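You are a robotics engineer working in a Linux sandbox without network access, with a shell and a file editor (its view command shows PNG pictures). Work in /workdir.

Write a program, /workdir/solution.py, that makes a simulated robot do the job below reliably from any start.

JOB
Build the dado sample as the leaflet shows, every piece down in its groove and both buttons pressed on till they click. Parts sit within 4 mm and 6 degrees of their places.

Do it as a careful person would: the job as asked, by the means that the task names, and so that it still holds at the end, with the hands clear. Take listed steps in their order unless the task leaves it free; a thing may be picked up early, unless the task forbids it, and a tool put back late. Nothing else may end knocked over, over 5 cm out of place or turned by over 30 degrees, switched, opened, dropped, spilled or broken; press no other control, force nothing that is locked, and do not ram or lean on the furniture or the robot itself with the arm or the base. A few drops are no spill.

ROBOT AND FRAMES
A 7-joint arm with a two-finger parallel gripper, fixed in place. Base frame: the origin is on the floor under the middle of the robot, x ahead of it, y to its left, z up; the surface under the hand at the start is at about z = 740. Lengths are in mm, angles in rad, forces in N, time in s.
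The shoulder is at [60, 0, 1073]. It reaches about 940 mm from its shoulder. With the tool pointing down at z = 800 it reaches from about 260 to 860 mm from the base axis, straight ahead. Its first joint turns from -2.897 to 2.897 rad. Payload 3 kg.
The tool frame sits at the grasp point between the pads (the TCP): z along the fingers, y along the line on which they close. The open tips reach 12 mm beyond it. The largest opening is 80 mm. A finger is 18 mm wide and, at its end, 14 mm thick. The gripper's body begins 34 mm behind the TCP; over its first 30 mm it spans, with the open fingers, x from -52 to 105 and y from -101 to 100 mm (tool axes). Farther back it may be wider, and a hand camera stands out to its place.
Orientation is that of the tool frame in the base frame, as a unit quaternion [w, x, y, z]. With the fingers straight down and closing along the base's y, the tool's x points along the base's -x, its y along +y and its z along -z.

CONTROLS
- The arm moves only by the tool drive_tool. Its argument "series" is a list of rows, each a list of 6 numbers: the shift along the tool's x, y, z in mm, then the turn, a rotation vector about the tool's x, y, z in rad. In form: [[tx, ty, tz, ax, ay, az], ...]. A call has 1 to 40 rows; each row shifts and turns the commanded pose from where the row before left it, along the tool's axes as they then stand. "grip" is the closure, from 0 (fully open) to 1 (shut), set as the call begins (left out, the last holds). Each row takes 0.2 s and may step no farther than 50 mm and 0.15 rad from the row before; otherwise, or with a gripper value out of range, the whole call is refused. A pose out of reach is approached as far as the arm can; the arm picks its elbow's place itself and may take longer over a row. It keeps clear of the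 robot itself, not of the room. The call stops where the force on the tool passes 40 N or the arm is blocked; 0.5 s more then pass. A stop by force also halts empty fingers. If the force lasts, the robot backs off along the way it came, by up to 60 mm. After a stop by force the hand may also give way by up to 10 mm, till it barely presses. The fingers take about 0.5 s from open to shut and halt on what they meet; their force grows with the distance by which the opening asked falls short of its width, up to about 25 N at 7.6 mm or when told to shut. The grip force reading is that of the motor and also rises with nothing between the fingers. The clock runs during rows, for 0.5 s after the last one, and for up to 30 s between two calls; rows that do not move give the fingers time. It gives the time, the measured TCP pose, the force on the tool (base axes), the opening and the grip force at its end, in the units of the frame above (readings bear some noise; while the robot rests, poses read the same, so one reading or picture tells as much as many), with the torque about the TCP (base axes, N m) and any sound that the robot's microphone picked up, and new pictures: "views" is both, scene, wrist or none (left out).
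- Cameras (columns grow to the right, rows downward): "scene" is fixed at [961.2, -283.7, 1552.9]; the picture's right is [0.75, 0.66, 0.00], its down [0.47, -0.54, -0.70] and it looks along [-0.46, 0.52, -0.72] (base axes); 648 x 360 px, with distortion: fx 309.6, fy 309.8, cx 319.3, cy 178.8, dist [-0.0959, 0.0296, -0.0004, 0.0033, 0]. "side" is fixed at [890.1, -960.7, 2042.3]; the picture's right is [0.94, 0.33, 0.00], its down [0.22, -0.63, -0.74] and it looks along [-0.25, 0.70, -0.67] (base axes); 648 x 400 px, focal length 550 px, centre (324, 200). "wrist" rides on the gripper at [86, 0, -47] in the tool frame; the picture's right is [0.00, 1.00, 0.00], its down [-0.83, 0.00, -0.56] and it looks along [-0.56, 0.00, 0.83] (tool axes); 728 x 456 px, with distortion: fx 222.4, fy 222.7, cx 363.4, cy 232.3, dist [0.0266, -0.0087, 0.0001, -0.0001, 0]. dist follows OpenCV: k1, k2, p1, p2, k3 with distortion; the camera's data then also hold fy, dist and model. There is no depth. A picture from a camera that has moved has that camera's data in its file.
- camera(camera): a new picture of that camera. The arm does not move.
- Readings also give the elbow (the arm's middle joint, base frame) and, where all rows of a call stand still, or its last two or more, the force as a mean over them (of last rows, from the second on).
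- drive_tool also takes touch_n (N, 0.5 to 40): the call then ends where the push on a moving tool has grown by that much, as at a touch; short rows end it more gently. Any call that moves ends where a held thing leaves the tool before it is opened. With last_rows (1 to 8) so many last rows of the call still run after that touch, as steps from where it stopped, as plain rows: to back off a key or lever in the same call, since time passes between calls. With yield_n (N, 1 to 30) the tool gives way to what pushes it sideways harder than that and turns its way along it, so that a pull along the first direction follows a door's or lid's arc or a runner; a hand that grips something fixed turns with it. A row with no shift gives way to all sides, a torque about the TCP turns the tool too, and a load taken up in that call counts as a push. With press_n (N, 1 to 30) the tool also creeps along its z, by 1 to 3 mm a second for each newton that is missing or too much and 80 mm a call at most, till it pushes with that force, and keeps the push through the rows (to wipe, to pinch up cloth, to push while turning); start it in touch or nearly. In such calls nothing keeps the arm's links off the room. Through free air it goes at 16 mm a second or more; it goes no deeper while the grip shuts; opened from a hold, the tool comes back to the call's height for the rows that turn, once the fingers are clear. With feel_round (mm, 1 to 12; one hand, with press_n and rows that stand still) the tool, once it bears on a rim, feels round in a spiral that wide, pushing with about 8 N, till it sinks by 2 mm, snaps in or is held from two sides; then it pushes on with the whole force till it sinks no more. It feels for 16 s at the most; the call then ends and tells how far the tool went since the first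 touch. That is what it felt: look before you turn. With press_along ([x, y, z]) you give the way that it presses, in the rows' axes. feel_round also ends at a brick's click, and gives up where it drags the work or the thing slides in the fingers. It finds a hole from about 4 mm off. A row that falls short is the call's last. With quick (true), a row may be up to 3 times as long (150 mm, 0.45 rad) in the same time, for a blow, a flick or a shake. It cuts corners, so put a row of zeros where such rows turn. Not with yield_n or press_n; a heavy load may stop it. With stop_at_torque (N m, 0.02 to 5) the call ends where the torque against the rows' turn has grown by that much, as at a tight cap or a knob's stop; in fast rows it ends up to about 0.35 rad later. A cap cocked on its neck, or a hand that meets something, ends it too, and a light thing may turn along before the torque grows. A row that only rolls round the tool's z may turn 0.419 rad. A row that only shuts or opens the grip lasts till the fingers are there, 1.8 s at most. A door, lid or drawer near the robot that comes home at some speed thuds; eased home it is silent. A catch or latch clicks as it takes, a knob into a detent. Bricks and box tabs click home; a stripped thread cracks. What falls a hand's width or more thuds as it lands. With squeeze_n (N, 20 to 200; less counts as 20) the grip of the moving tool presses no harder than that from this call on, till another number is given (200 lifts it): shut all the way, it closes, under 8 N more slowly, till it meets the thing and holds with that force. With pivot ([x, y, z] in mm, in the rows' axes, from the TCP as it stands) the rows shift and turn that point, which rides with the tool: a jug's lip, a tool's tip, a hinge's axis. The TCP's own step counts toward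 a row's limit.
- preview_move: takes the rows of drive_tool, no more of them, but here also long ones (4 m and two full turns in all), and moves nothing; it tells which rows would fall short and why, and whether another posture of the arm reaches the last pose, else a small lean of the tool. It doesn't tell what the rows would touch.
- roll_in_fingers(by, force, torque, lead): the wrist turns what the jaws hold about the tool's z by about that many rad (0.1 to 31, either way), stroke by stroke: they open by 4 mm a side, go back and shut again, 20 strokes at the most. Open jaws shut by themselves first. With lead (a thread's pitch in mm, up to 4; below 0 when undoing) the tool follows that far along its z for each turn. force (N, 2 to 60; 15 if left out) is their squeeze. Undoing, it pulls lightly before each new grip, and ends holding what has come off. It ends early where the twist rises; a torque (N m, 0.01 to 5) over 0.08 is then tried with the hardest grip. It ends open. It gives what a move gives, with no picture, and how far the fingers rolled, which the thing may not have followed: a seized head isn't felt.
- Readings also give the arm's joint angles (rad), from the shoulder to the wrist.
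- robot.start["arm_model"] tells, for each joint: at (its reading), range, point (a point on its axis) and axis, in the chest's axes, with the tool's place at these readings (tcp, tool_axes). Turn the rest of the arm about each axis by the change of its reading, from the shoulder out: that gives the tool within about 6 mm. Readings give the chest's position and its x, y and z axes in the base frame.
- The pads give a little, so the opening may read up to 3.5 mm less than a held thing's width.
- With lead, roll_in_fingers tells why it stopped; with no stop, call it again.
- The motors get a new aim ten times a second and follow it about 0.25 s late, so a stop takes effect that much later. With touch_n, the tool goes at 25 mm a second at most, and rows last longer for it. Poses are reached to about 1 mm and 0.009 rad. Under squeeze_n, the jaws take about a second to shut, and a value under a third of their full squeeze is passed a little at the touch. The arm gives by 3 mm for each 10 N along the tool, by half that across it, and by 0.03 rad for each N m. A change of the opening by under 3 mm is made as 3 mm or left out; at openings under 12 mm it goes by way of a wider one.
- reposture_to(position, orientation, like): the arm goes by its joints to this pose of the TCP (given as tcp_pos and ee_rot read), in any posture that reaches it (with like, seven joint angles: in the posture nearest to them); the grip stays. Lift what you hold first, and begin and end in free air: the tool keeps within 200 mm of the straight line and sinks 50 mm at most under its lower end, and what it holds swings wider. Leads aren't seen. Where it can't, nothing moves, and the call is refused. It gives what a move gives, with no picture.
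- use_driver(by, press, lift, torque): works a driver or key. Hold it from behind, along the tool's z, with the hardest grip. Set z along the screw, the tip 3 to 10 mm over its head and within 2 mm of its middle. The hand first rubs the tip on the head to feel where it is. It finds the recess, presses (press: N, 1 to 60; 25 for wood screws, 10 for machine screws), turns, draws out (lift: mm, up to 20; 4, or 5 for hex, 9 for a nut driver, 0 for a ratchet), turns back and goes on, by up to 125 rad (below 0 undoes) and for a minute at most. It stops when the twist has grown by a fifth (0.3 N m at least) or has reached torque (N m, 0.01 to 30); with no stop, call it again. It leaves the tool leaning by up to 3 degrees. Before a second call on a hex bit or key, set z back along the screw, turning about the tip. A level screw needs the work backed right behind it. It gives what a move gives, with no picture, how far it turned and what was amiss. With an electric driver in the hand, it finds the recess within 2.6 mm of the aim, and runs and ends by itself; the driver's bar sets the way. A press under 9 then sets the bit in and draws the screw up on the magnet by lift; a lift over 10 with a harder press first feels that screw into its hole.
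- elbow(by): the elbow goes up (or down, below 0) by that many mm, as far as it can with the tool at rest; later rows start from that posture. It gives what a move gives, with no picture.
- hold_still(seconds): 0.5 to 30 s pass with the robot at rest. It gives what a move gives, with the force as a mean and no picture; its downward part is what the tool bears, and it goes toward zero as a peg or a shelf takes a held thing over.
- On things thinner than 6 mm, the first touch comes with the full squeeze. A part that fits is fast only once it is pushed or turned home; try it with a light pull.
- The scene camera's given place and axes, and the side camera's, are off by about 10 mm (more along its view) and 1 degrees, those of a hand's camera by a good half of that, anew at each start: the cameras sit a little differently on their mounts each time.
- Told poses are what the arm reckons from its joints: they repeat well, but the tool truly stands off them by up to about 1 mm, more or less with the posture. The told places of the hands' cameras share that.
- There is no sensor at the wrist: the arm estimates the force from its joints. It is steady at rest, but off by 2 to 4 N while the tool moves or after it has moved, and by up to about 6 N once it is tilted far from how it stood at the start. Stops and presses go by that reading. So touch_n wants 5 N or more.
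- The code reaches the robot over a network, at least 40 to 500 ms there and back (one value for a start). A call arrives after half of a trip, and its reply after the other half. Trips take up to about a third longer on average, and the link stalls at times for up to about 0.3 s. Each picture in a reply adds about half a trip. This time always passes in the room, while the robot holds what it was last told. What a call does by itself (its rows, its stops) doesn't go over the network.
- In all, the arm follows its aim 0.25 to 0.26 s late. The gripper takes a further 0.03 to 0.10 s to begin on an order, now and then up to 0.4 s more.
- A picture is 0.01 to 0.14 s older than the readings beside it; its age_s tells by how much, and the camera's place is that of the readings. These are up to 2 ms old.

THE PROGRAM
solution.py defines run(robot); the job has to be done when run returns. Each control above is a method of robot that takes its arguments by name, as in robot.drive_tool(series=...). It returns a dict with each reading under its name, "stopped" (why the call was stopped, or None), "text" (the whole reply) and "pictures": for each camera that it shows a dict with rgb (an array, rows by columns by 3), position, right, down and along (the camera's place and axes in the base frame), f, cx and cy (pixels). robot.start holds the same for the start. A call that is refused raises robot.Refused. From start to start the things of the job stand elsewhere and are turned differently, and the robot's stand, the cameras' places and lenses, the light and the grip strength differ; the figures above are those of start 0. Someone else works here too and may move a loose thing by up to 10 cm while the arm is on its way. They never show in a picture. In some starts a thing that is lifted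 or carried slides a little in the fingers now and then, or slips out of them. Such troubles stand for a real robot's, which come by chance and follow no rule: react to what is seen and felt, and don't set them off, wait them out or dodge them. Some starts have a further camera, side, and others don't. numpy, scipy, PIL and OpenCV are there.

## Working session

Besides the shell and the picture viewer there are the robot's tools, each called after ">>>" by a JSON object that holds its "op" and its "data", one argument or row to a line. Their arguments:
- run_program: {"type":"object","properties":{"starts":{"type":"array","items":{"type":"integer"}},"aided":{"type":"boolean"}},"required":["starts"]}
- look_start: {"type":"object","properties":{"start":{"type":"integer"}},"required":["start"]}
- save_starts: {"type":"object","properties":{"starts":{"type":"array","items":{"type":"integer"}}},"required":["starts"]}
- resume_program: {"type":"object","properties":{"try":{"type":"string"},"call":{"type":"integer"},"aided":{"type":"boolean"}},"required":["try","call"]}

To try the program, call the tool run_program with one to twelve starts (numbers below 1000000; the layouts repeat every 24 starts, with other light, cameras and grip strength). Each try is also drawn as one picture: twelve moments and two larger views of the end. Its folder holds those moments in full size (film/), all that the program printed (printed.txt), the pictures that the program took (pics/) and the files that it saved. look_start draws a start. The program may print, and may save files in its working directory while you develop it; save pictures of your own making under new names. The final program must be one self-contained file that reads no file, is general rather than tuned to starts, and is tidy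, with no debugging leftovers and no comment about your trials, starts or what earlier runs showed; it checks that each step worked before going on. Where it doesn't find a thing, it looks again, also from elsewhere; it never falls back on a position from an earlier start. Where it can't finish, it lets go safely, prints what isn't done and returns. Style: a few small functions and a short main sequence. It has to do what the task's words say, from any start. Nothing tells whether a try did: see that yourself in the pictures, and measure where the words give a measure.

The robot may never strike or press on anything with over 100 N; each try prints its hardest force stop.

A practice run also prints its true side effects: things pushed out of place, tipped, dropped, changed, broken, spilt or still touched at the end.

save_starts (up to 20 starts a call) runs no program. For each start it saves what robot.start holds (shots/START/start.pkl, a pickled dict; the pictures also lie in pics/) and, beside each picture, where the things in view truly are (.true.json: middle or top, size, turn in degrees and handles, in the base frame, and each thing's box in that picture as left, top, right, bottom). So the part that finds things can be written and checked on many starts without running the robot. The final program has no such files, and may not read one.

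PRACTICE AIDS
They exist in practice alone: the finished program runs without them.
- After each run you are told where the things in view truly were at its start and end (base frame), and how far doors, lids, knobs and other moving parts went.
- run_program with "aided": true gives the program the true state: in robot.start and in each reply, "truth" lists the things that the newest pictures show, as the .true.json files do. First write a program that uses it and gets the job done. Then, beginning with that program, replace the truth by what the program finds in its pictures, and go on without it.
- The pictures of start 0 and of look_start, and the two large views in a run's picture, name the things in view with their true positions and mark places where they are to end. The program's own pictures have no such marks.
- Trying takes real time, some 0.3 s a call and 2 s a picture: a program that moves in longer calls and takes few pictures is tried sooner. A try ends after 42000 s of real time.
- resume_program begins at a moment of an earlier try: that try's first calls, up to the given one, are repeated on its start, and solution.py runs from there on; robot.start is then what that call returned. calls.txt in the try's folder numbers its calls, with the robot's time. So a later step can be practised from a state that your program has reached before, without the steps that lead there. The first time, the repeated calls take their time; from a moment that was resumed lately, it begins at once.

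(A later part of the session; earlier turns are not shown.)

```bash
cd /workdir; cat src/e_vision.py src/f_find.py; cat t64.py t67.py sh.py rec.py
```

```text
# ---------------------------------------------------------------- seeing

def camera_pose(data):
    return frame(data["position"], Rotation.from_matrix(np.c_[data["right"], data["down"], data["along"]]).as_matrix())


def sample(image, px):
    """The image's values at these pixels."""
    flat = px.reshape(-1, 2).astype(np.float32)
    padded = np.resize(flat, (len(flat) // 1024 * 1024 + 1024, 2)).reshape(-1, 1024, 2)
    values = cv2.remap(image, padded, None, cv2.INTER_LINEAR, borderMode=cv2.BORDER_REPLICATE)
    return values.reshape(-1, *image.shape[2:])[:len(flat)].reshape(px.shape[:-1] + image.shape[2:])


class Picture:
    """A picture from the hand, the poses of its camera and of the tool, and the boxes of the hand that block its view."""

    def __init__(self, data, tool, opening):
        self.pose, self.tool = camera_pose(data), tool
        self.blockers = Boxes.join([finger_boxes(opening).grown(1.5), PALM.take([0])]).at(tool)
        self.focal = np.array([data["f"], data.get("fy", data["f"])])
        self.centre = np.array([data["cx"], data["cy"]], float)
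        self.dist = np.array(data.get("dist", np.zeros(5)), float)
        self.rgb = np.ascontiguousarray(data["rgb"])
        self.size = np.array(self.rgb.shape[1::-1])
        self.smooth = cv2.GaussianBlur(self.rgb.astype(np.float32), (0, 0), 0.6)

    def move(self, motion):
        self.pose, self.tool, self.blockers = motion @ self.pose, motion @ self.tool, self.blockers.at(motion)

    def project(self, points):
        """Pixels of points in the base frame, and which of them lie in the picture."""
        to_camera = inv(self.pose).astype(points.dtype)
        x, y, z = to_camera[:3, :3] @ points.reshape(-1, 3).T + to_camera[:3, 3:]
        x, y = x / np.maximum(z, 1), y / np.maximum(z, 1)
        r2 = np.minimum(x * x + y * y, 4)
        k1, k2, p1, p2, k3 = self.dist.tolist()
        stretch = 1 + r2 * (k1 + r2 * (k2 + r2 * k3)) + 2 * (p1 * y + p2 * x)
        (fx, fy), (cx, cy), (width, height) = self.focal.tolist(), self.centre.tolist(), self.size.tolist()
        u, v = (x * stretch + p2 * r2) * fx + cx, (y * stretch + p1 * r2) * fy + cy
        seen = (z > 1) & (r2 < 2.9) & (u > 4) & (v > 4) & (u < width - 5) & (v < height - 5)
        return np.stack([u, v], 1).reshape(*points.shape[:-1], 2), seen.reshape(points.shape[:-1])

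    def rays(self, px):
        """The directions, in the base frame, in which these pixels look."""
        flat = cv2.undistortPoints(((px - self.centre) / self.focal).reshape(-1, 1, 2), np.eye(3), self.dist)
        return unit(np.c_[flat[:, 0], np.ones(len(flat))]).reshape(*px.shape[:-1], 3) @ self.pose[:3, :3].T

    def render(self, boxes):
        """For each pixel the distance to the nearest of the boxes, and the number of the face hit: three to a box."""
        rays = self.rays(np.stack(np.meshgrid(*(np.arange(0.5, n, 2) for n in self.size)), -1))
        depth, number = np.full(rays.shape[:2], 1e4), np.full(rays.shape[:2], -1)
        corners, starts = boxes.corners().reshape(-1, 8, 3), boxes.local(self.pose[None, :3, 3])[0]
        ahead = ((corners - self.pose[:3, 3]) @ self.pose[:3, 2]).min(1) > 5
        for k, px in enumerate(self.project(corners)[0] / 2):
            (x0, y0), (x1, y1) = np.clip([px.min(0) - 4, px.max(0) + 5], 0, 1e4).astype(int)
            window = np.s_[y0:y1, x0:x1] if ahead[k] else np.s_[:, :]
            way = np.moveaxis(rays[window] @ boxes.R[k], 2, 0) + 1e-9
            middle, half = -starts[k][:, None, None] / way, boxes.h[k][:, None, None] / np.abs(way)
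            enter = (middle - half).max(0)
            hit = (enter < (middle + half).min(0)) & (enter > 0) & (enter < depth[window])
            depth[window][hit], number[window][hit] = enter[hit], 3 * k + (middle - half).argmax(0)[hit]
        return (image.repeat(2, 0).repeat(2, 1)[:self.size[1], :self.size[0]] for image in (depth, number))

    def edge_near(self, px, normal, reach):
        """The distance along the normal to the likeliest edge, and that edge's strength (0: none)."""
        steps = np.arange(-reach - 1, reach + 1.01, 0.5)
        side = normal[:, ::-1] * (1, -1)
        line = px[:, None] + steps[:, None] * normal[:, None]
        colour = sum(sample(self.smooth, line + k * side[:, None]) for k in (-1, 0, 1)) / 3
        slope = np.linalg.norm(colour[:, 2:] - colour[:, :-2], axis=2)
        before, peak, after = slope[:, :-2], slope[:, 1:-1], slope[:, 2:]
        strength = peak / (0.05 * colour.mean((1, 2))[:, None] + 3) * ((peak >= before) & (peak > after))
        k = (np.minimum(strength, 3) ** 0.7 * np.exp(-(steps[2:-2] / reach) ** 2)).argmax(1)
        before, peak, after, strength = (a[np.arange(len(k)), k] for a in (before, peak, after, strength))
        shift = 0.25 * (after - before) / np.maximum(2 * peak - before - after, 1e-6)
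        return steps[2:-2][k] + np.clip(shift, -0.25, 0.25), strength


class Edges:
    """The edge points of some bodies (shape, pose) that a picture can show, in the base frame."""

    def __init__(self, picture, bodies, hiders=NOTHING, of_hand=False):
        self.picture, eye, rows = picture, picture.pose[:3, 3], []
        for shape, pose in bodies:
            index = np.flatnonzero(picture.project(apply(pose, shape.points))[1])
            index = shape.facing(apply(inv(pose), eye), index)
            rows.append(np.c_[apply(pose, shape.points[index]), shape.ways[index] @ pose[:3, :3].T])
        rows = np.concatenate(rows)
        hiders = Boxes.join([hiders, NOTHING if of_hand else picture.blockers, *(shape.solid.at(pose) for shape, pose in bodies)])
        rows = rows[~hiders.hides(eye, rows[:, :3])]
        self.points, self.ways = rows[:, :3], rows[:, 3:]

    def measure(self, motion, reach):
        """With the bodies moved: offsets (px) to the picture's edges, their weights, the points and px per mm."""
        points = apply(motion, self.points)
        px = self.picture.project(points)[0]
        slopes = np.stack([self.picture.project(points + 0.1 * e)[0] - px for e in np.eye(3)], 2) / 0.1
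        tangent = np.einsum("nij,nj->ni", slopes, self.ways @ motion[:3, :3].T)
        normal = unit(tangent[:, ::-1] * (1, -1) + 1e-9)
        offset, strength = self.picture.edge_near(px, normal, reach)
        weight = np.clip(strength - 0.6, 0, 1.5) / 1.5 / (1 + (offset / (0.3 * reach)) ** 2) ** 2
        return offset, weight, points, np.einsum("ni,nij->nj", normal, slopes)


def rates(pivot, points, push):
    """How the offsets change with a shift along and a turn about the pivot's axes."""
    push = push @ pivot[:3, :3]
    return np.c_[push, np.cross(apply(inv(pivot), points), push)]


def nudge(step):
    return frame(step[:3], step[3:])


def improve(total, spread, J, offset, weight):
    """A least-squares step for unknowns that have moved by total so far and are known to within spread."""
    stiff = 1 / np.asarray(spread, float) ** 2
    return np.linalg.solve(J.T @ (J * weight[:, None]) + np.diag(stiff), J.T @ (weight * offset) - stiff * total)


def align(bodies, pictures, hiders, pivot, spread, reaches, start=(0,) * 6):
    """The motion that lays the bodies' edges on those in the pictures; spread is what it may be, about the pivot."""
    edges = [Edges(picture, bodies, hiders) for picture in pictures]
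    total = np.array(start, float)
    motion = pivot @ nudge(total) @ inv(pivot)
    for reach in reaches:
        offset, weight, points, push = map(np.concatenate, zip(*(e.measure(motion, reach) for e in edges)))
        total += improve(total, spread, rates(motion @ pivot, points, push), offset, weight)
        motion = pivot @ nudge(total) @ inv(pivot)
    return motion


def calibrate(pictures, kit):
    """From pictures with open fingers: the correction of the camera's seat, the kit's pose, and how well it then shows."""
    told, total = [picture.pose for picture in pictures], np.zeros(12)
    spread = (10, 10, 10, 0.02, 0.02, 0.02, 30, 30, 0.5, 0.001, 0.001, 0.05)
    for shapes, reaches, tip_reaches in (([BOARD], (30, 30, 24, 20, 16, 12, 10, 8, 6, 4), ()), ([FITTINGS, BASE], (4, 3, 3, 2), ()),
                                         ([FITTINGS, BASE], (4, 4, 3, 3, 2, 2, 1.5, 1.5), (16, 12, 8, 6, 4, 3, 2, 2))):
        pose = kit @ nudge(total[6:])
        edges = [Edges(picture, [(shape, pose) for shape in shapes]) for picture in pictures]
        tips = [Edges(picture, [(OPEN_TIPS, picture.tool)], of_hand=True) for picture in pictures]
        for reach, tip_reach in itertools.zip_longest(reaches, tip_reaches):
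            now, rows = kit @ nudge(total[6:]), []
            for e in edges:
                offset, weight, points, push = e.measure(now @ inv(pose), reach)
                rows.append((np.c_[-rates(e.picture.pose, points, push), rates(now, points, push)], offset, weight))
            shown = np.concatenate([row[2] for row in rows]).mean()
            for e in tips if tip_reach else ():
                offset, weight, points, push = e.measure(np.eye(4), tip_reach)
                rows.append((np.c_[-rates(e.picture.pose, points, push), np.zeros((len(points), 6))], offset, 4 * weight))
            total += improve(total, spread, *map(np.concatenate, zip(*rows)))
            for picture, T in zip(pictures, told):
                picture.pose = T @ nudge(total[:6])
    for picture, T in zip(pictures, told):
        picture.pose = T
    return nudge(total[:6]), kit @ nudge(total[6:]), shown


def register(picture, fixed, loose, hiders, slack, reaches):
    """How well all shows, the motion that lays all bodies on the picture's edges, and that of the loose ones on top of it."""
    groups, total = [Edges(picture, bodies, hiders) for bodies in (fixed, loose)], np.zeros(12)
    spread, pivots = [0.5] * 3 + [0.0015] * 3 + [slack, slack, 1e-3, 1e-5, 1e-5, slack / 200], (picture.tool, loose[0][1])
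    common = own = np.eye(4)
    for reach in reaches:
        rows = []
        for edges, motion, is_loose in zip(groups, (common, common @ own), (0, 1)):
            offset, weight, points, push = edges.measure(motion, reach)
            rows.append((np.c_[rates(pivots[0], points, push), is_loose * rates(pivots[1], points, push)], offset, weight))
        total += improve(total, spread, *map(np.concatenate, zip(*rows)))
        common, own = (pivot @ nudge(part) @ inv(pivot) for pivot, part in zip(pivots, total.reshape(2, 6)))
    return weight.sum() / (len(weight) + 100), common, own


def support(bodies, pictures, hiders=NOTHING, reach=2.5):
    """For each edge point of the bodies that a picture can show, how well it does show (0 to 1)."""
    return np.concatenate([Edges(p, bodies, hiders).measure(np.eye(4), reach)[1] for p in pictures])


def spot_board(pictures):
    """The board's rough pose: a warm oblong with blue table all round it, its long side towards the robot."""
    cell = 10.0
    xs = np.arange(-1100, 1400, cell)
    ground = np.stack([*np.meshgrid(xs, xs), np.full((len(xs),) * 2, TABLE_Z + BOARD_THICK)], -1)
    warmth, count = 0.0, 0.5
    for picture in pictures:
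        px, seen = picture.project(ground)
        rgb = sample(picture.smooth, px)
        warmth = warmth + seen * np.tanh(12 * (rgb[..., 0] - rgb[..., 2]) / (rgb.sum(-1) + 60))
        count = count + seen
    warmth = (warmth / count).astype(np.float32)
    board = Boxes.of([BOARD_SPAN])
    dx, dy = np.meshgrid(*[np.arange(-52, 53) * cell] * 2)
    best = (-np.inf, None)
    for yaw in np.radians(np.arange(0, 180, 1.5)):
        out = np.maximum(np.abs(dx * np.cos(yaw) + dy * np.sin(yaw)) - board.h[0, 0],
                         np.abs(dy * np.cos(yaw) - dx * np.sin(yaw)) - board.h[0, 1])
        inside, rim, ring = out < 0, (out < 0) & (out > -40), (out > 0) & (out < 40)
        pattern = 0.5 * inside / inside.sum() + 0.5 * rim / rim.sum() - ring / ring.sum()
        score = cv2.filter2D(warmth, -1, pattern.astype(np.float32), borderType=cv2.BORDER_CONSTANT)
        if score.max() > best[0]:
            best = (score.max(), frame(ground.reshape(-1, 3)[score.argmax()], yaw * Z))
    score, middle = best
    if middle[:2, 1] @ middle[:2, 3] < 0:
        middle = middle @ turned(Z, 180)
    return middle @ frame((0, -board.c[0, 1], 0)), score
# stock regression on recorded surveys
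from rec import *
RUNS=['030_start%d'%s for s in (0,1,7,9,11,12,13,15,16,17,19,20)]+['029_start6','029_start21']
for run in RUNS[int(sys.argv[1])::2]:
    R=records(run);S=[r for r in R if r['tag']=='survey'];S=[r for r in S if r['t']==S[0]['t']]
    P=[unpack(r)[0] for r in S];_,old,_=unpack(S[0]);_,b,_=unpack(S[0])
    b.parts=b.parts[:8];t0=time.time();out=[]
    for kind in (LEAFLET, SKIRTING, CHAIR_RAIL, TOP_RAIL, SHOE, POST, POST, PLINTH, PLINTH, BUTTON, BUTTON):
        part = Part(kind, b.kit @ frame(STORE[kind] * Y) if kind in STORE else None)
        sure, part.pose = search(b, part, P, b.spots(kind), 4);b.parts.append(part)
        o=[q for q in old.parts if q.kind is kind and q.pose is not None]
        d=min([np.linalg.norm(q.middle-part.middle) for q in o] or [-1])
        same=any(kind.same(q.pose,part.pose,6,12) for q in o)
        out.append('%s %.1f'%(kind.name[:4],sure)+('' if same else '(d%.0f %s)'%(d,where(type('B',(),dict(bench=b)),kind,part.pose))))
    print(run,'%.0fs'%(time.time()-t0),' '.join(out),flush=True)
    print('    old',' '.join('%s %s'%(l.split()[3][:4],l.split('@')[0].split()[-1]) for l in open(glob.glob(f'runs/{run}/log.txt')[0]) if ' stock ' in l),flush=True)
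# in_hand regression
from rec import *
import collections
rng=np.random.default_rng(1);st=collections.defaultdict(lambda:np.zeros(3,int))
for run in sys.argv[1:]:
    R=records(run)
    for k,r in enumerate(R):
        if r['tag']!='held' or R[k-1]['tag']=='held': continue
        p,b,part=unpack(r);T=part.pose.copy();key=part.kind.name[:4]
        def off(pose): return np.linalg.norm(apply(pose,part.kind.shape.corners)-apply(T,part.kind.shape.corners),axis=1).max()
        m,pose=in_hand(b,part,p,.8)
        if m==0: continue
        st[key][0]+=1
        if off(pose)>1.5 and m>.22: print('  ',run[4:],k,key,'%.2f moved %.1f'%(m,off(pose)),b.note);st[key][1]+=1;T=pose
        part.pose=shifted(p.tool@frame((rng.normal(0,.5),0,0),rng.normal(0,.01)*Y)@inv(p.tool)@T,rng.uniform(3,14)*Z)
        m,pose=in_hand(b,part,p,.8)
        st[key][2]+=off(pose)>2
print({k:v.tolist() for k,v in st.items()})
from rec import *
# sh.py run:idx[:what] ...   optional env S (scale), W (half window round the part)
ims=[]
for a in sys.argv[1:]:
    run,i,*w=a.split(':');r=records(run)[int(i)];p,b,part=unpack(r);W=int(os.environ.get('W',0))
    box=around(p,part.middle,W) if W else None
    if w and w[0]=='all': im=show(r,box,float(os.environ.get('S',1)),'all')
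    else: im=overlay(p,None if w else [part.body],box,float(os.environ.get('S',1)),b.boxes(part).grown(-.3))
    cv2.putText(im,a,(4,14),0,.5,(0,255,255));ims.append(im)
mont(ims,cols=int(os.environ.get('C',2)))
from lib import *
KINDS={k.name:k for k in (LEAFLET,CHAIR_RAIL,SKIRTING,TOP_RAIL,SHOE,POST,PLINTH,BUTTON,BEADBOARD)}
def records(run): return pickle.load(open(sorted(glob.glob(f'/workdir/runs/{run}*'),key=len)[0]+'/rec.pkl','rb'))
def unpack(r):
    p=Picture.__new__(Picture);d=dict(r['picture']);p.rgb=cv2.imdecode(np.frombuffer(d.pop('png'),np.uint8),1);p.blockers=Boxes(*d.pop('blockers'));p.__dict__.update(d)
    p.smooth=cv2.GaussianBlur(p.rgb.astype(np.float32),(0,0),.6)
    b=Bench.__new__(Bench);b.kit,b.board_colour,b.base=r['kit'],r['board'],r.get('base',r['kit']);b.parts=[]
    for n,T,s in r['parts']: b.parts.append(Part(KINDS[n],T));b.parts[-1].seated=s
    return p,b,(b.parts[r['part']] if r['part'] is not None else None)
def show(r,box=None,s=1,what='all'):
    p,b,part=unpack(r)
    things={'all':[(FITTINGS,b.kit),(BASE,b.base)]+[q.body for q in b.parts if q.pose is not None],'part':[(FITTINGS,b.kit),(BASE,b.base)]+([part.body] if part and part.pose is not None else []),'none':None}[what]
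    return overlay(p,things,box,s,b.boxes(part).grown(-.3))
def revive(run,n):
    """an offline Builder at record n"""
    r=records(run)[n];p,b,part=unpack(r);s=int(sorted(glob.glob(f'/workdir/runs/{run}*'),key=len)[0].split('start')[1].split('_')[0])
    st=survey(s%24)[0]
    if os.path.exists(f'/workdir/shots/{s}/start.pkl'): st=pickle.load(open(f'/workdir/shots/{s}/start.pkl','rb'))
    B=Builder.__new__(Builder);B.bench=b;B.arm=Arm(type('R',(),dict(start=st)));B.arm.mount,B.arm.drift=r['mount'],r['drift']
    T=inv(r['drift'])@p.tool;x,y,z,w=Rotation.from_matrix(T[:3,:3]).as_quat()
    B.arm.reply=dict(tcp_pos=T[:3,3],ee_rot=[w,x,y,z],gripper_width=80,t=0,stopped=None);B.arm.reply['joint angles']=r['q']
    B.grasp=r['grasp'];B.held=None if r['held'] is None else b.parts[r['held']]
    return B,part,p
if __name__=='__main__':
    R=records(sys.argv[1]);a=sys.argv
    box=eval(a[5]) if len(a)>5 else None
    mont([show(R[int(i)],box,float(a[3]) if len(a)>3 else 1,a[4] if len(a)>4 else 'all') for i in a[2].split(',')],cols=int(a[6]) if len(a)>6 else min(2,len(a[2].split(','))))
```

```bash
cd /workdir; cut -c1-230 runs/039_start59/log.txt | head -130
```

```text
  37   55    kit  7 0.30 [-4.5 -3.7 10.3|1 1 -9] [9.0 -2.1 -0.1|0 1 1]
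  62   55    stock leafl 2.0 @(-332,184,120) tilt 60 yaw -6
  87   55    stock skirt 2.5 @(-7,-266,10) tilt 91 yaw -4
 223   55    stock chair 0.3 @(-50,-100,54) tilt 108 yaw 2
 383   55    stock top r 1.7 @(0,-185,14) tilt 0 yaw 180
 483   55    stock shoe  1.9 @(-0,-135,10) tilt 0 yaw 0
 494   55    stock post 2.6 @(-538,-186,6) tilt 90 yaw -21
 500   55    stock post 2.5 @(445,47,78) tilt 0 yaw -127
 506   55    stock plint 3.0 @(108,97,19) tilt 0 yaw 126
 514   55    stock plint 2.3 @(-383,-256,31) tilt 0 yaw -92
 527   55    stock butto 2.7 @(-282,-295,-3) tilt 180 yaw 48
 536   55    stock butto 2.2 @(308,92,-3) tilt 0 yaw 109
 536   55 #6 survey 
 567  105 #9 locate chair 0.8 @(-50,-98,39) tilt 89 yaw 2 moved 15.1
 620  153    sought chair 0.2 @(-50,-91,23) tilt 90 yaw -1
 645  194 #12 locate chair 0.9 @(50,-99,49) tilt 88 yaw 177 moved 103.6
 717  253    sought chair 0.6 @(-43,-252,38) tilt 90 yaw -6
 743  295 #15 locate chair 0.4 @(-49,-88,23) tilt 90 yaw -0 moved 164.2
 809  343    sought chair 0.8 @(-56,-261,24) tilt 0 yaw -4
 837  387 #18 locate chair 0.6 @(-50,-272,25) tilt 0 yaw 174 moved 12.8
Going on: a chair rail isn't to be found
 866  415 #21 locate top r 1.6 @(-0,-184,14) tilt 0 yaw 180 moved 0.5
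 887  444 #24 locate plint 3.1 @(108,96,19) tilt 0 yaw 127 moved 0.7
 889  444    plan plint lean 0/0 gap 12.0/12.0 at [-0.  0. 55.] w16 @(-4,-220,31) tilt 0 yaw -0
 894  450 #25 hover plint 0.44 0.42 [0.1 0.1 0.0|-0 -0 -1]
 897  456    down plint [0.5 -0.0 -0.7|1 -1 -2] None 36.1
 898  457    grip plint [0.3 -0.1 -0.5|1 7 -2] 15.2 36.4
 911  466 #26 held plint 0.32 [-0.4 -0.0 -0.4|-1 0 0] 0.47/0.33/0.32 0.40/0.18/0.24 0.47/0.22/0.27 10.4 [2.8 0.2 10.9|-0 -238 0] base 0.14 [0.0 -0.0 -0.0|0 0 -0] [-0.2 -0.2 -0.1|-2 -2 1]
 916  472    floor plint [-0.2 -0.6 0.1|0 -3 -4] True
 936  491 #29 locate butto 2.9 @(309,92,-3) tilt 0 yaw 109 moved 0.5
 941  491    plan butto lean 27/27 gap -2.2/4.4 at [ 0. -2. 19.] w22 @(-412,-116,9) tilt 0 yaw 90 BLOCKED by bead,bead,bead
 944  491    plan beadb lean 0/-0 gap 12.0/12.0 at [  0.  -0. 111.] w40 @(-164,-228,61) tilt 0 yaw 30
 950  502 #30 hover beadb 0.34 0.34 [0.2 0.1 -0.1|-0 -1 5]
 954  507    down beadb [-0.4 0.3 -0.4|0 -2 -5] None 60.0
 956  508    grip beadb [-0.3 0.3 -0.4|0 -2 -5] 40.7 35.6
 969  518 #31 held beadb 0.34 [-0.4 -0.1 -0.3|-0 2 0] 0.48/0.39/0.34 0.41/0.11/0.28 0.48/0.38/0.34 3.9 [-0.4 -0.1 -0.3|-0 2 0] base 0.18 [0.0 0.0 0.0|-0 -0 0] [0.2 0.0 -0.1|-1 -0 -2]
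 974  521    floor beadb [0.6 0.1 17.7|1 -0 -3] True
Trying again: the beadboard doesn't get down to its rest
1003  537    plan butto lean 27/27 gap -2.2/4.4 at [ 0. -2. 19.] w22 @(-412,-116,9) tilt 0 yaw 90 BLOCKED by bead,bead
1004  537    plan beadb lean 0/-0 gap 12.0/12.0 at [  0.  -0. 111.] w40 @(-164,-228,61) tilt 0 yaw 30
1011  547 #32 hover beadb 0.37 0.37 [0.0 0.1 -0.0|-0 -1 4]
1014  552    down beadb [-0.1 -0.7 -0.6|0 3 -4] None 61.6
1016  553    grip beadb [0.1 -0.5 -0.5|-4 -3 -4] 40.7 35.5
1029  562 #33 held beadb 0.34 [-0.4 -0.2 -0.1|1 0 -0] 0.49/0.41/0.34 0.42/0.09/0.29 0.48/0.38/0.33 3.9 [-0.1 -0.2 -0.2|1 -2 -0] base 0.14 [0.0 0.0 0.0|-0 -0 0] [0.2 -0.0 -0.0|-3 -0 -1]
1034  566    floor beadb [0.2 0.5 17.7|-4 -1 -0] True
Trying again: the beadboard doesn't get down to its rest
1051  577 #34 held beadb 0.36 [0.6 0.3 -0.1|-0 3 0] 0.53/0.47/0.36 0.45/0.18/0.30 0.54/0.49/0.37 4.3 [1.2 0.3 -0.3|-1 -1 0] base 0.22 [0.0 -0.0 -0.0|0 -0 0] [-0.3 -0.5 0.2|1 -1 0]
1061  584    floor beadb [-0.7 -0.3 0.1|-2 -2 3] True
1066  588    plan butto lean 27/27 gap -2.2/4.4 at [ 0. -2. 19.] w22 @(-412,-116,9) tilt 0 yaw 90 BLOCKED by bead
1068  588    plan beadb lean 0/-0 gap 12.0/12.0 at [  0.  -0. 111.] w40 @(-164,-228,61) tilt 0 yaw 30
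1076  599 #35 hover beadb 0.38 0.38 [0.1 0.1 -0.1|-0 -1 -10]
1081  608    down beadb [0.1 -0.1 0.3|-4 -3 -6] None 61.6
1084  610    grip beadb [0.1 -0.1 0.2|-4 -3 -6] 40.7 35.6
1100  619 #36 held beadb 0.34 [-0.5 -0.1 -0.3|0 1 -0] 0.48/0.34/0.34 0.42/0.08/0.30 0.48/0.35/0.34 3.7 [-0.6 -0.1 -0.2|0 3 -0] base 0.12 [0.0 0.0 0.0|-0 -0 0] [0.3 -0.1 -0.1|-2 0 0]
1107  622    floor beadb [0.5 0.4 17.8|1 -1 4] True
Trying again: the beadboard doesn't get down to its rest
1126  632 #37 held beadb 0.39 [0.2 0.1 -0.0|-1 3 0] 0.59/0.49/0.39 0.50/0.12/0.33 0.59/0.49/0.39 4.0 [0.3 0.1 -0.1|-1 3 0] base 0.26 [0.0 -0.0 0.0|0 -0 0] [-0.3 -0.5 -0.1|-0 -1 -0]
1135  637    floor beadb [-0.2 -0.0 0.0|-3 -1 1] True
1140  641    plan shoe  lean 0/0 gap 3.6/1.5 at [-80.   0.  18.] w14 @(-0,-33,34) tilt 0 yaw -0
1145  648 #38 hover shoe  0.36 0.13 [0.4 -0.3 -0.1|-0 -0 -2]
1159  665 #41 locate shoe  2.3 @(0,-135,10) tilt 0 yaw 0 moved 0.5
1160  665    plan shoe  lean 0/0 gap 3.6/1.5 at [-80.   0.  18.] w14 @(-0,-33,34) tilt 0 yaw -0
1166  676 #42 hover shoe  0.43 0.40 [0.1 -0.5 0.0|0 -0 3]
1169  681    down shoe  [-0.2 0.5 -0.6|1 -0 -0] None 22.4
1171  682    grip shoe  [-0.1 0.4 -0.7|1 -0 -6] 12.9 36.1
1181  689 #43 held shoe  0.16 [-0.3 -0.0 0.1|0 -10 -0] 0.18/0.08/0.16 0.25/0.18/0.19 0.30/0.33/0.23 3.4 [1.0 -0.0 1.5|-0 -152 -0] base 0.28 [0.3 -0.6 -0.0|0 -0 1] [-0.5 -0.8 0.2|0 -3 -0]
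Trying again: the shoe moulding has slid too far in the fingers
1204  707 #44 held shoe  0.38 [0.1 -0.1 1.8|0 -100 1] 0.22/0.04/0.16 0.30/0.20/0.21 0.47/0.56/0.38 3.3 [0.1 -0.1 1.8|0 -100 1] base 0.00 [0.0 -0.0 0.0|0 -0 -0] [-0.1 0.5 0.3|-2 -3 0]
1210  712    floor shoe  [-0.2 0.4 -0.6|3 -3 -2] True
1220  726    base  0.35 [-0.1 -0.7 -0.0|0 0 1]
1224  730    base  0.29 [0.0 0.0 -0.0|0 0 0]
1248  748 #47 locate shoe  2.1 @(-412,-114,11) tilt 171 yaw 90 moved 2.5
1248  748    plan shoe  []
1269  774    shove  7 [7.9 7.9 0. ] [10.6 -0.6 2.0|-6 2 -2] None
1301  801 #50 locate shoe  2.1 @(-413,-105,10) tilt 174 yaw 90 moved 1.1
1301  801    plan shoe  []
1321  827    shove  7 [8. 8. 0.] [10.3 -1.0 1.0|3 -7 -2] None
1348  853 #53 locate shoe  1.8 @(-416,-96,11) tilt 14 yaw -90 moved 3.7
1349  853    plan shoe  lean 14/0 gap 2.1/1.5 at [-52.   0.  18.] w14 @(0,-33,34) tilt 0 yaw 0 BLOCKED by bead
1351  853    plan beadb lean 0/0 gap 12.0/12.0 at [  0.   0. 111.] w40 @(132,-220,61) tilt 0 yaw 180
1361  870 #54 hover beadb 0.43 0.43 [0.2 -1.0 -0.2|-0 -1 -10]
1364  875    down beadb [-0.3 -0.3 0.3|-3 -6 -3] None 60.0
1366  877    grip beadb [-0.3 -0.3 0.2|-2 -5 -3] 40.7 36.4
1381  888 #55 held beadb 0.40 [-0.3 0.2 -0.5|-2 0 0] 0.60/0.54/0.40 0.50/0.24/0.32 0.60/0.55/0.40 3.6 [-0.3 0.2 -0.5|-2 0 0] base 0.17 [-0.0 -0.0 -0.0|0 0 0] [0.6 -0.2 -0.6|-1 -1 -0]
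1389  894    floor beadb [-0.3 -0.1 -0.1|1 -3 -2] True
1393  896    plan shoe  lean 14/0 gap 2.1/1.5 at [-52.   0.  18.] w14 @(0,-33,34) tilt 0 yaw 0
1399  906 #56 hover shoe  0.28 0.39 [0.0 0.4 -0.8|36 -1 1]
1403  911    down shoe  [0.4 0.3 0.2|3 3 1] None 19.0
1405  912    grip shoe  [0.5 0.5 0.3|3 3 1] 13.3 36.0
1428  928 #57 held shoe  0.13 [0.3 0.1 -0.6|0 14 0] 0.10/0.23/0.13 0.11/0.28/0.14 0.23/0.21/0.16 1.8 [-1.7 -0.1 6.0|0 87 -0] base 0.23 [0.2 -0.6 -0.0|0 0 2] [-0.3 -0.9 0.0|-0 -2 -2]
Trying again: the shoe moulding has slid too far in the fingers
1443  939 #58 held shoe  0.21 [0.1 -0.0 4.3|-0 -7 0] 0.03/0.04/0.06 0.20/0.38/0.21 0.23/0.21/0.20 3.9 [0.5 0.1 0.4|-0 -78 0] base 0.05 [0.0 0.0 0.0|-0 0 -0] [0.1 -0.3 0.1|-1 -1 0]
1463  950    floor shoe  [1.0 0.6 0.0|-2 -3 0] True
1471  960    base  0.32 [0.1 -0.6 -0.0|0 0 -0]
1474  965    base  0.28 [-0.0 0.0 -0.0|0 0 -0]
1490  984 #61 locate shoe  2.3 @(-413,-115,10) tilt 0 yaw 90 moved 0.8
1490  984    plan shoe  lean 0/0 gap 3.6/1.5 at [-52.   0.  18.] w14 @(-0,-33,34) tilt 0 yaw -0
1496  992 #62 hover shoe  0.41 0.44 [-0.1 -0.2 0.1|-0 -0 -0]
1499  998    down shoe  [-0.1 -0.5 0.2|1 2 -2] None 33.4
1501  999    grip shoe  [-0.0 -0.6 -0.0|1 2 -2] 12.9 35.9
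Trying again: the shoe moulding doesn't come up
1519 1019 #65 locate shoe  2.6 @(-413,-117,10) tilt 0 yaw 91 moved 1.2
1554 1047 #68 locate beadb 1.8 @(-56,-90,36) tilt 86 yaw -101 moved 215.9
1576 1071 #71 locate beadb 2.3 @(-39,-90,33) tilt 83 yaw -71 moved 17.8
1601 1096 #74 locate beadb 1.4 @(-265,-80,61) tilt 0 yaw 0 moved 0.4
1654 1144    sought beadb 1.4 @(-178,-251,22) tilt 98 yaw -94
1682 1179 #77 locate beadb 1.4 @(-265,-137,84) tilt 173 yaw -7 moved 156.2
1739 1234    sought beadb 1.0 @(-270,-141,61) tilt 180 yaw 178
1765 1268 #80 locate beadb 2.1 @(-265,-140,61) tilt 180 yaw 0 moved 5.1
1771 1279    base  0.33 [-0.1 -0.6 -0.0|0 -0 0]
1775 1283    base  0.32 [0.1 0.0 -0.0|0 -0 0]
1790 1300 #83 locate shoe  2.5 @(-412,-116,10) tilt 0 yaw 91 moved 0.2
1790 1300    plan shoe  lean 0/0 gap 1.2/1.5 at [-52.   0.  18.] w14 @(0,-33,34) tilt 0 yaw 0 BLOCKED by plin
1806 1321 #86 locate plint 2.3 @(-383,-256,31) tilt 0 yaw -94 moved 0.5
1808 1321    plan plint lean 0/0 gap 12.0/12.0 at [ 0.  0. 55.] w31 @(-316,-4,31) tilt 0 yaw 90
1812 1327 #87 hover plint 0.48 0.40 [0.0 0.0 -0.2|-0 -0 -1]
1815 1332    down plint [-0.1 -0.5 -0.3|-0 0 -4] None 50.9
1816 1333    grip plint [-0.1 -0.5 -0.4|-0 0 -4] 30.4 35.6
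1831 1345 #88 held plint 0.38 [-0.1 0.1 -0.6|-1 2 0] 0.50/0.49/0.38 0.33/0.23/0.24 0.54/0.50/0.39 3.4 [-8.4 0.1 0.1|-1 185 0] base 0.10 [-0.0 -0.0 0.0|-0 0 0] [-0.5 -0.3 0.1|-1 -3 -0]
1836 1350    floor plint [0.4 0.1 0.0|-2 -3 -1] True
1839 1352    plan shoe  lean 0/0 gap 6.7/1.5 at [-52.   0.  18.] w14 @(0,-33,34) tilt 0 yaw 0
1845 1359 #89 hover shoe  0.43 0.42 [-0.1 -0.1 0.0|-0 -0 1]
1848 1364    down shoe  [0.2 -0.5 -0.3|2 4 -0] None 26.2
1850 1365    grip shoe  [0.2 -0.5 -0.3|2 3 -0] 12.9 35.7
1864 1374 #90 held shoe  0.16 [0.2 0.1 0.0|-0 5 0] 0.12/0.31/0.16 0.20/0.17/0.15 0.20/0.20/0.17 18.1 [5.3 -0.0 12.7|0 24 0] base 0.26 [0.2 -0.6 0.0|0 0 1] [-0.3 -0.8 0.0|0 -1 -2]
Trying again: the shoe moulding has slid too far in the fingers
1878 1384 #91 held shoe  0.05 [0.2 0.1 0.0|-0 -1 0] 0.04/0.03/0.05 0.13/0.07/0.08 0.27/0.25/0.24 11.9 [1.1 0.0 3.6|-0 -180 -1] base 0.06 [0.0 -0.0 0.0|-0 0 0] [0.1 -0.5 0.3|-0 0 -0]
1889 1390    floor shoe  [-0.4 0.3 -0.6|-3 -5 -1] True
1896 1398    base  0.33 [-0.3 -0.8 -0.0|0 -0 1]
1899 1403    base  0.33 [0.1 0.0 -0.0|0 -0 0]
```

```bash
cd /workdir; export OMP_NUM_THREADS=1; ls runs/039_start59 | head -20; S=1 C=2 python sh.py 039_start59:0:none 039_start59:1:none 039_start59:3:none 039_start59:4:none; sed -n 130,200p runs/039_start59/log.txt | cut -c1-200
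```

```text
calls.log
calls.txt
film
film.png
log.txt
pics
printed.txt
rec.pkl
solution.py
1899 1403    base  0.33 [0.1 0.0 -0.0|0 -0 0]
1913 1420 #94 locate shoe  2.2 @(-405,-116,10) tilt 0 yaw 90 moved 0.9
1913 1420    plan shoe  lean 0/0 gap 6.6/1.5 at [-52.   0.  18.] w14 @(0,-33,34) tilt 0 yaw 0
1919 1428 #95 hover shoe  0.40 0.43 [-0.4 -0.2 0.1|-0 -0 1]
1921 1433    down shoe  [0.3 -0.2 0.1|-1 1 -2] None 33.8
1923 1434    grip shoe  [0.3 -0.4 -0.1|-1 1 -2] 12.9 36.1
1935 1443 #96 held shoe  0.10 [0.2 0.1 -0.5|-0 7 0] 0.08/0.12/0.10 0.19/0.10/0.13 0.19/0.41/0.16 18.8 [2.4 0.1 -0.1|-0 31 0] base 0.23 [0.3 -0.7 -0.0|0 0 2] [-0.4 -1.0 0.1|-2 -2 -2]
Trying again: the shoe moulding has slid too far in the fingers
1949 1453 #97 held shoe  0.04 [-0.2 0.1 0.1|-0 -1 0] 0.04/0.02/0.04 0.13/0.07/0.07 0.12/0.29/0.12 14.0 [6.8 0.1 -4.4|-0 30 -0] base 0.04 [-0.0 -0.0 0.0|-0 0 -0] [-0.2 -0.3 0.2|-2 -1 1]
1961 1459    floor shoe  [-1.7 0.4 -0.9|-1 2 5] True
1968 1469    base  0.34 [-0.2 -0.6 -0.0|0 -0 0]
1971 1474    base  0.33 [0.1 0.0 -0.0|0 -0 -0]
1986 1492 #100 locate shoe  2.2 @(-405,-118,10) tilt 0 yaw 90 moved 1.2
1987 1492    plan shoe  lean 0/0 gap 6.6/1.5 at [-52.   0.  18.] w14 @(0,-33,34) tilt 0 yaw -0
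1993 1499 #101 hover shoe  0.38 0.36 [0.1 -0.1 0.1|-0 -0 1]
1997 1507    down shoe  [0.0 0.3 -0.5|-3 1 -3] None 33.8
1999 1508    grip shoe  [0.0 0.1 -0.6|-3 1 -3] 12.9 35.6
2011 1517 #102 held shoe  0.15 [0.1 -0.0 0.3|-0 -10 -0] 0.14/0.32/0.15 0.21/0.22/0.15 0.15/0.25/0.15 20.2 [2.6 0.1 -1.9|-0 13 -0] base 0.22 [0.3 -0.6 -0.0|0 0 1] [-0.5 -0.9 0.0|-0 -1 -1]
Trying again: the shoe moulding has slid too far in the fingers
2023 1527 #103 held shoe  0.05 [0.1 0.1 0.1|-0 -2 0] 0.05/0.02/0.05 0.14/0.07/0.09 0.26/0.18/0.22 18.1 [1.6 -0.0 4.1|0 -183 -1] base 0.04 [0.0 0.0 0.0|-0 0 0] [-0.0 -0.3 0.3|-2 1 -1]
2037 1534    floor shoe  [-0.4 -0.0 -0.3|-2 -1 2] True
2044 1543    base  0.34 [-0.2 -0.6 -0.0|0 -0 -0]
2047 1547    base  0.29 [0.0 0.0 -0.0|0 -0 -1]
2064 1566 #106 locate shoe  2.2 @(-405,-116,10) tilt 0 yaw 90 moved 0.8
2064 1566    plan shoe  lean 0/0 gap 6.5/1.5 at [-52.   0.  18.] w14 @(0,-33,34) tilt 0 yaw -0
2070 1574 #107 hover shoe  0.37 0.38 [-0.3 -0.1 0.1|-0 -0 1]
2072 1580    down shoe  [0.1 -0.2 -0.2|0 -2 1] None 33.8
2074 1581    grip shoe  [0.2 -0.1 -0.3|5 6 1] 12.9 36.2
2086 1589 #108 held shoe  0.12 [0.1 0.1 -0.1|-0 6 0] 0.12/0.19/0.12 0.16/0.09/0.11 0.20/0.21/0.15 14.0 [5.1 0.0 14.1|-0 40 1] base 0.23 [0.3 -0.6 -0.0|0 0 2] [-0.4 -0.9 -0.0|-0 -3 -3]
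Trying again: the shoe moulding has slid too far in the fingers
2099 1598 #109 held shoe  0.06 [0.3 0.1 0.1|-0 -2 0] 0.07/0.03/0.06 0.14/0.08/0.10 0.24/0.17/0.21 14.0 [1.1 0.0 3.3|-0 -165 -1] base 0.03 [-0.0 0.0 -0.0|0 -0 -0] [-0.0 -0.1 0.0|-1 -1 -0]
2116 1607    floor shoe  [0.8 -0.6 -0.7|-4 -2 0] True
2122 1616    base  0.35 [-0.2 -0.7 -0.0|0 -0 1]
2125 1620    base  0.32 [0.1 0.0 -0.0|0 -0 -1]
2140 1639 #112 locate shoe  2.3 @(-405,-115,10) tilt 0 yaw 90 moved 1.5
2140 1639    plan shoe  lean 0/0 gap 6.5/1.5 at [-52.   0.  18.] w14 @(0,-33,34) tilt 0 yaw -0
2145 1647 #113 hover shoe  0.40 0.41 [-0.4 -0.2 0.1|-0 -0 -0]
2148 1652    down shoe  [-0.1 -0.3 0.2|-1 4 -2] None 34.2
2150 1654    grip shoe  [-0.2 -0.3 -0.0|-1 4 -2] 12.9 36.5
Trying again: the held thing left the tool; the commanded pose is now the measured one
2177 1676 #116 locate shoe  1.8 @(-411,-114,7) tilt 90 yaw 91 moved 29.5
2210 1708 #119 locate beadb 1.7 @(-265,-79,61) tilt 0 yaw -0 moved 60.6
2230 1732 #122 locate beadb 1.6 @(-263,-140,91) tilt 178 yaw -0 moved 67.9
2252 1758 #125 locate beadb 1.7 @(-265,-140,61) tilt 180 yaw 1 moved 30.2
2259 1768    base  0.36 [-0.3 -0.6 -0.0|0 -0 1]
2262 1772    base  0.29 [0.1 0.1 -0.0|0 -0 0]
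2281 1790 #128 locate shoe  2.1 @(-411,-114,7) tilt 85 yaw 91 moved 0.5
2281 1790    plan shoe  []
2298 1814    shove  0 [13.8 14.5  0. ] [19.7 -0.2 -0.8|1 -2 2] None
2323 1840 #131 locate shoe  1.9 @(-411,-103,7) tilt 90 yaw 91 moved 5.2
2323 1840    plan shoe  lean 0/90 gap 1.5/12.0 at [-52.  -6.  10.] w19 VIA @(-404,-116,133) tilt 90 yaw -90
2331 1853 #132 hover shoe  0.33 0.31 [-0.0 -0.1 0.1|-0 4 -0]
2334 1860    down shoe  [-0.3 -0.1 -0.4|-3 -4 0] None 23.6
2336 1861    grip shoe  [-0.3 -0.1 -0.6|-3 -4 0] 17.5 35.9
2348 1871 #133 held shoe  0.28 [-0.3 0.0 0.2|0 0 -0] 0.38/0.54/0.28 0.18/0.01/0.18 0.44/0.83/0.36 9.9 [0.4 0.2 8.2|-0 -18 -2] base 0.22 [-0.0 -0.0 -0.0|0 -0 0] [-0.5 0.2 0.1|-5 -2 -3]
2353 1876    floor shoe  [0.7 0.3 -0.5|-5 -1 -3] True
2359 1878    plan shoe  lean 90/0 gap 12.0/1.5 at [-52.   0.  18.] w14 @(0,-33,34) tilt 0 yaw 0
2365 1885 #134 hover shoe  0.41 0.41 [-0.3 -0.5 0.7|25 0 4]
2370 1894    down shoe  [-0.3 0.5 0.3|3 2 5] None 33.4
2371 1895    grip shoe  [-0.3 0.6 0.2|1 2 0] 12.9 36.1
2387 1907 #135 held shoe  0.16 [0.3 0.1 -0.1|-0 9 1] 0.12/0.33/0.16 0.14/0.11/0.11 0.21/0.20/0.15 20.2 [3.8 0.0 5.4|-0 85 0] base 0.23 [0.1 -0.7 -0.0|0 0 1] [-0.2 -0.9 0.1|0 -1 -2]
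Trying again: the shoe moulding has slid too far in the fingers
2401 1918 #136 held shoe  0.08 [-0.7 0.1 0.1|-0 -2 0] 0.07/0.05/0.08 0.07/0.10/0.07 0.31/0.32/0.28 18.5 [0.3 -0.0 4.8|0 -220 -1] base 0.04 [0.0 -0.0 0.0|-0 0 0] [-0.1 -0.3 0.2|-1 1 0]
2413 1924    floor shoe  [-0.8 0.2 0.7|-1 -5 3] True
Giving up, as the shoe moulding can't be fitted. Not fitted: shoe moulding, skirting board, post, post, plinth block, plinth block, beadboard, beadboard, beadboard, beadboard, beadboard, beadboard, be
```

View /workdir/v/z.png

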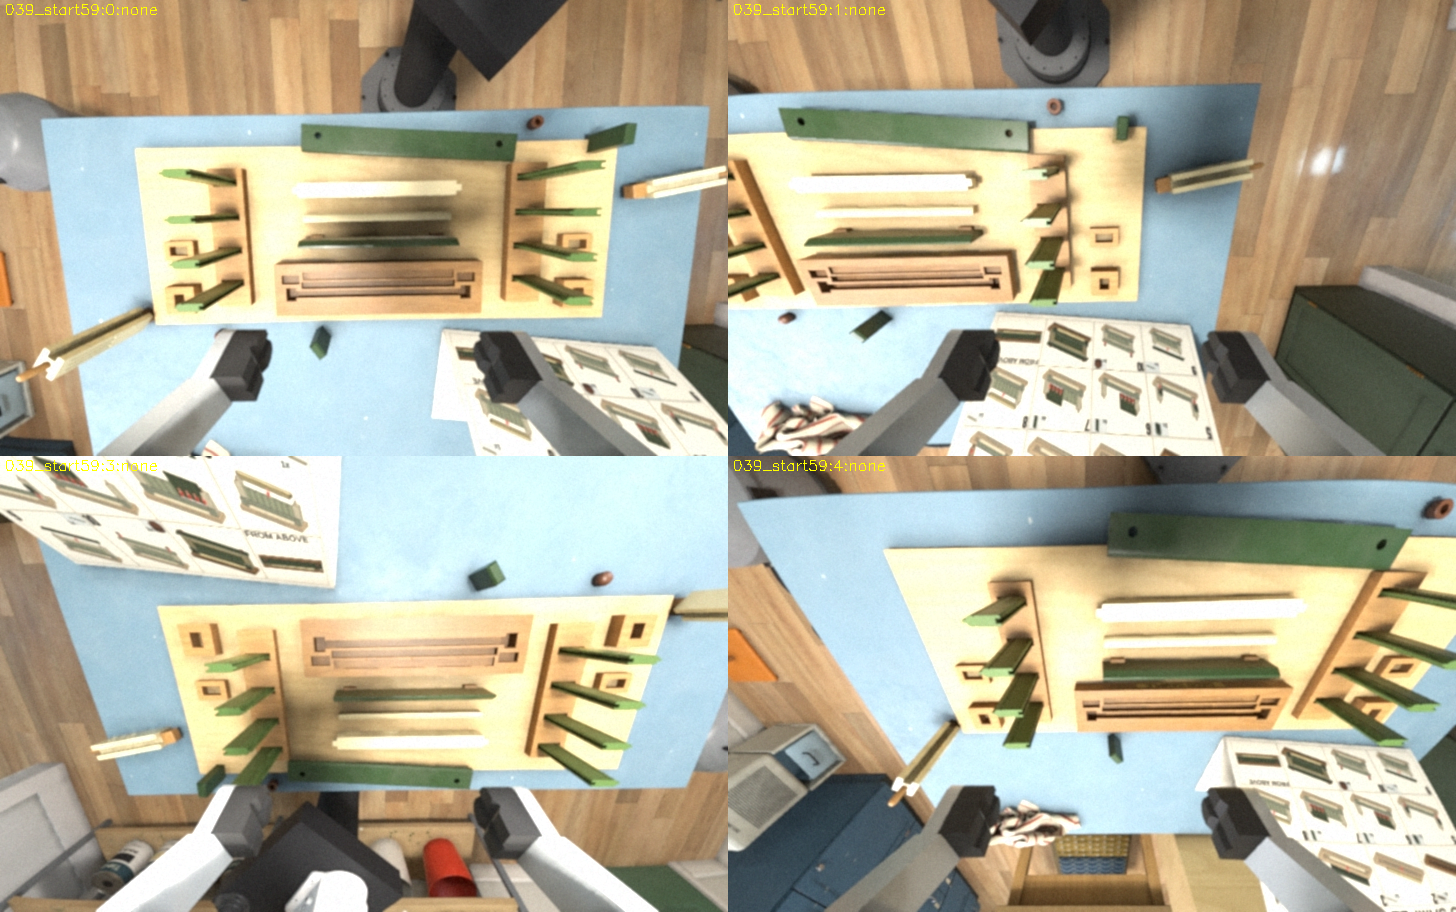

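```bash
cd /workdir; export OMP_NUM_THREADS=1; S=1 C=2 python sh.py 039_start59:43:none 039_start59:43 039_start59:96:none 039_start59:96 039_start59:97:none 039_start59:97
```

```text
(no output)
```

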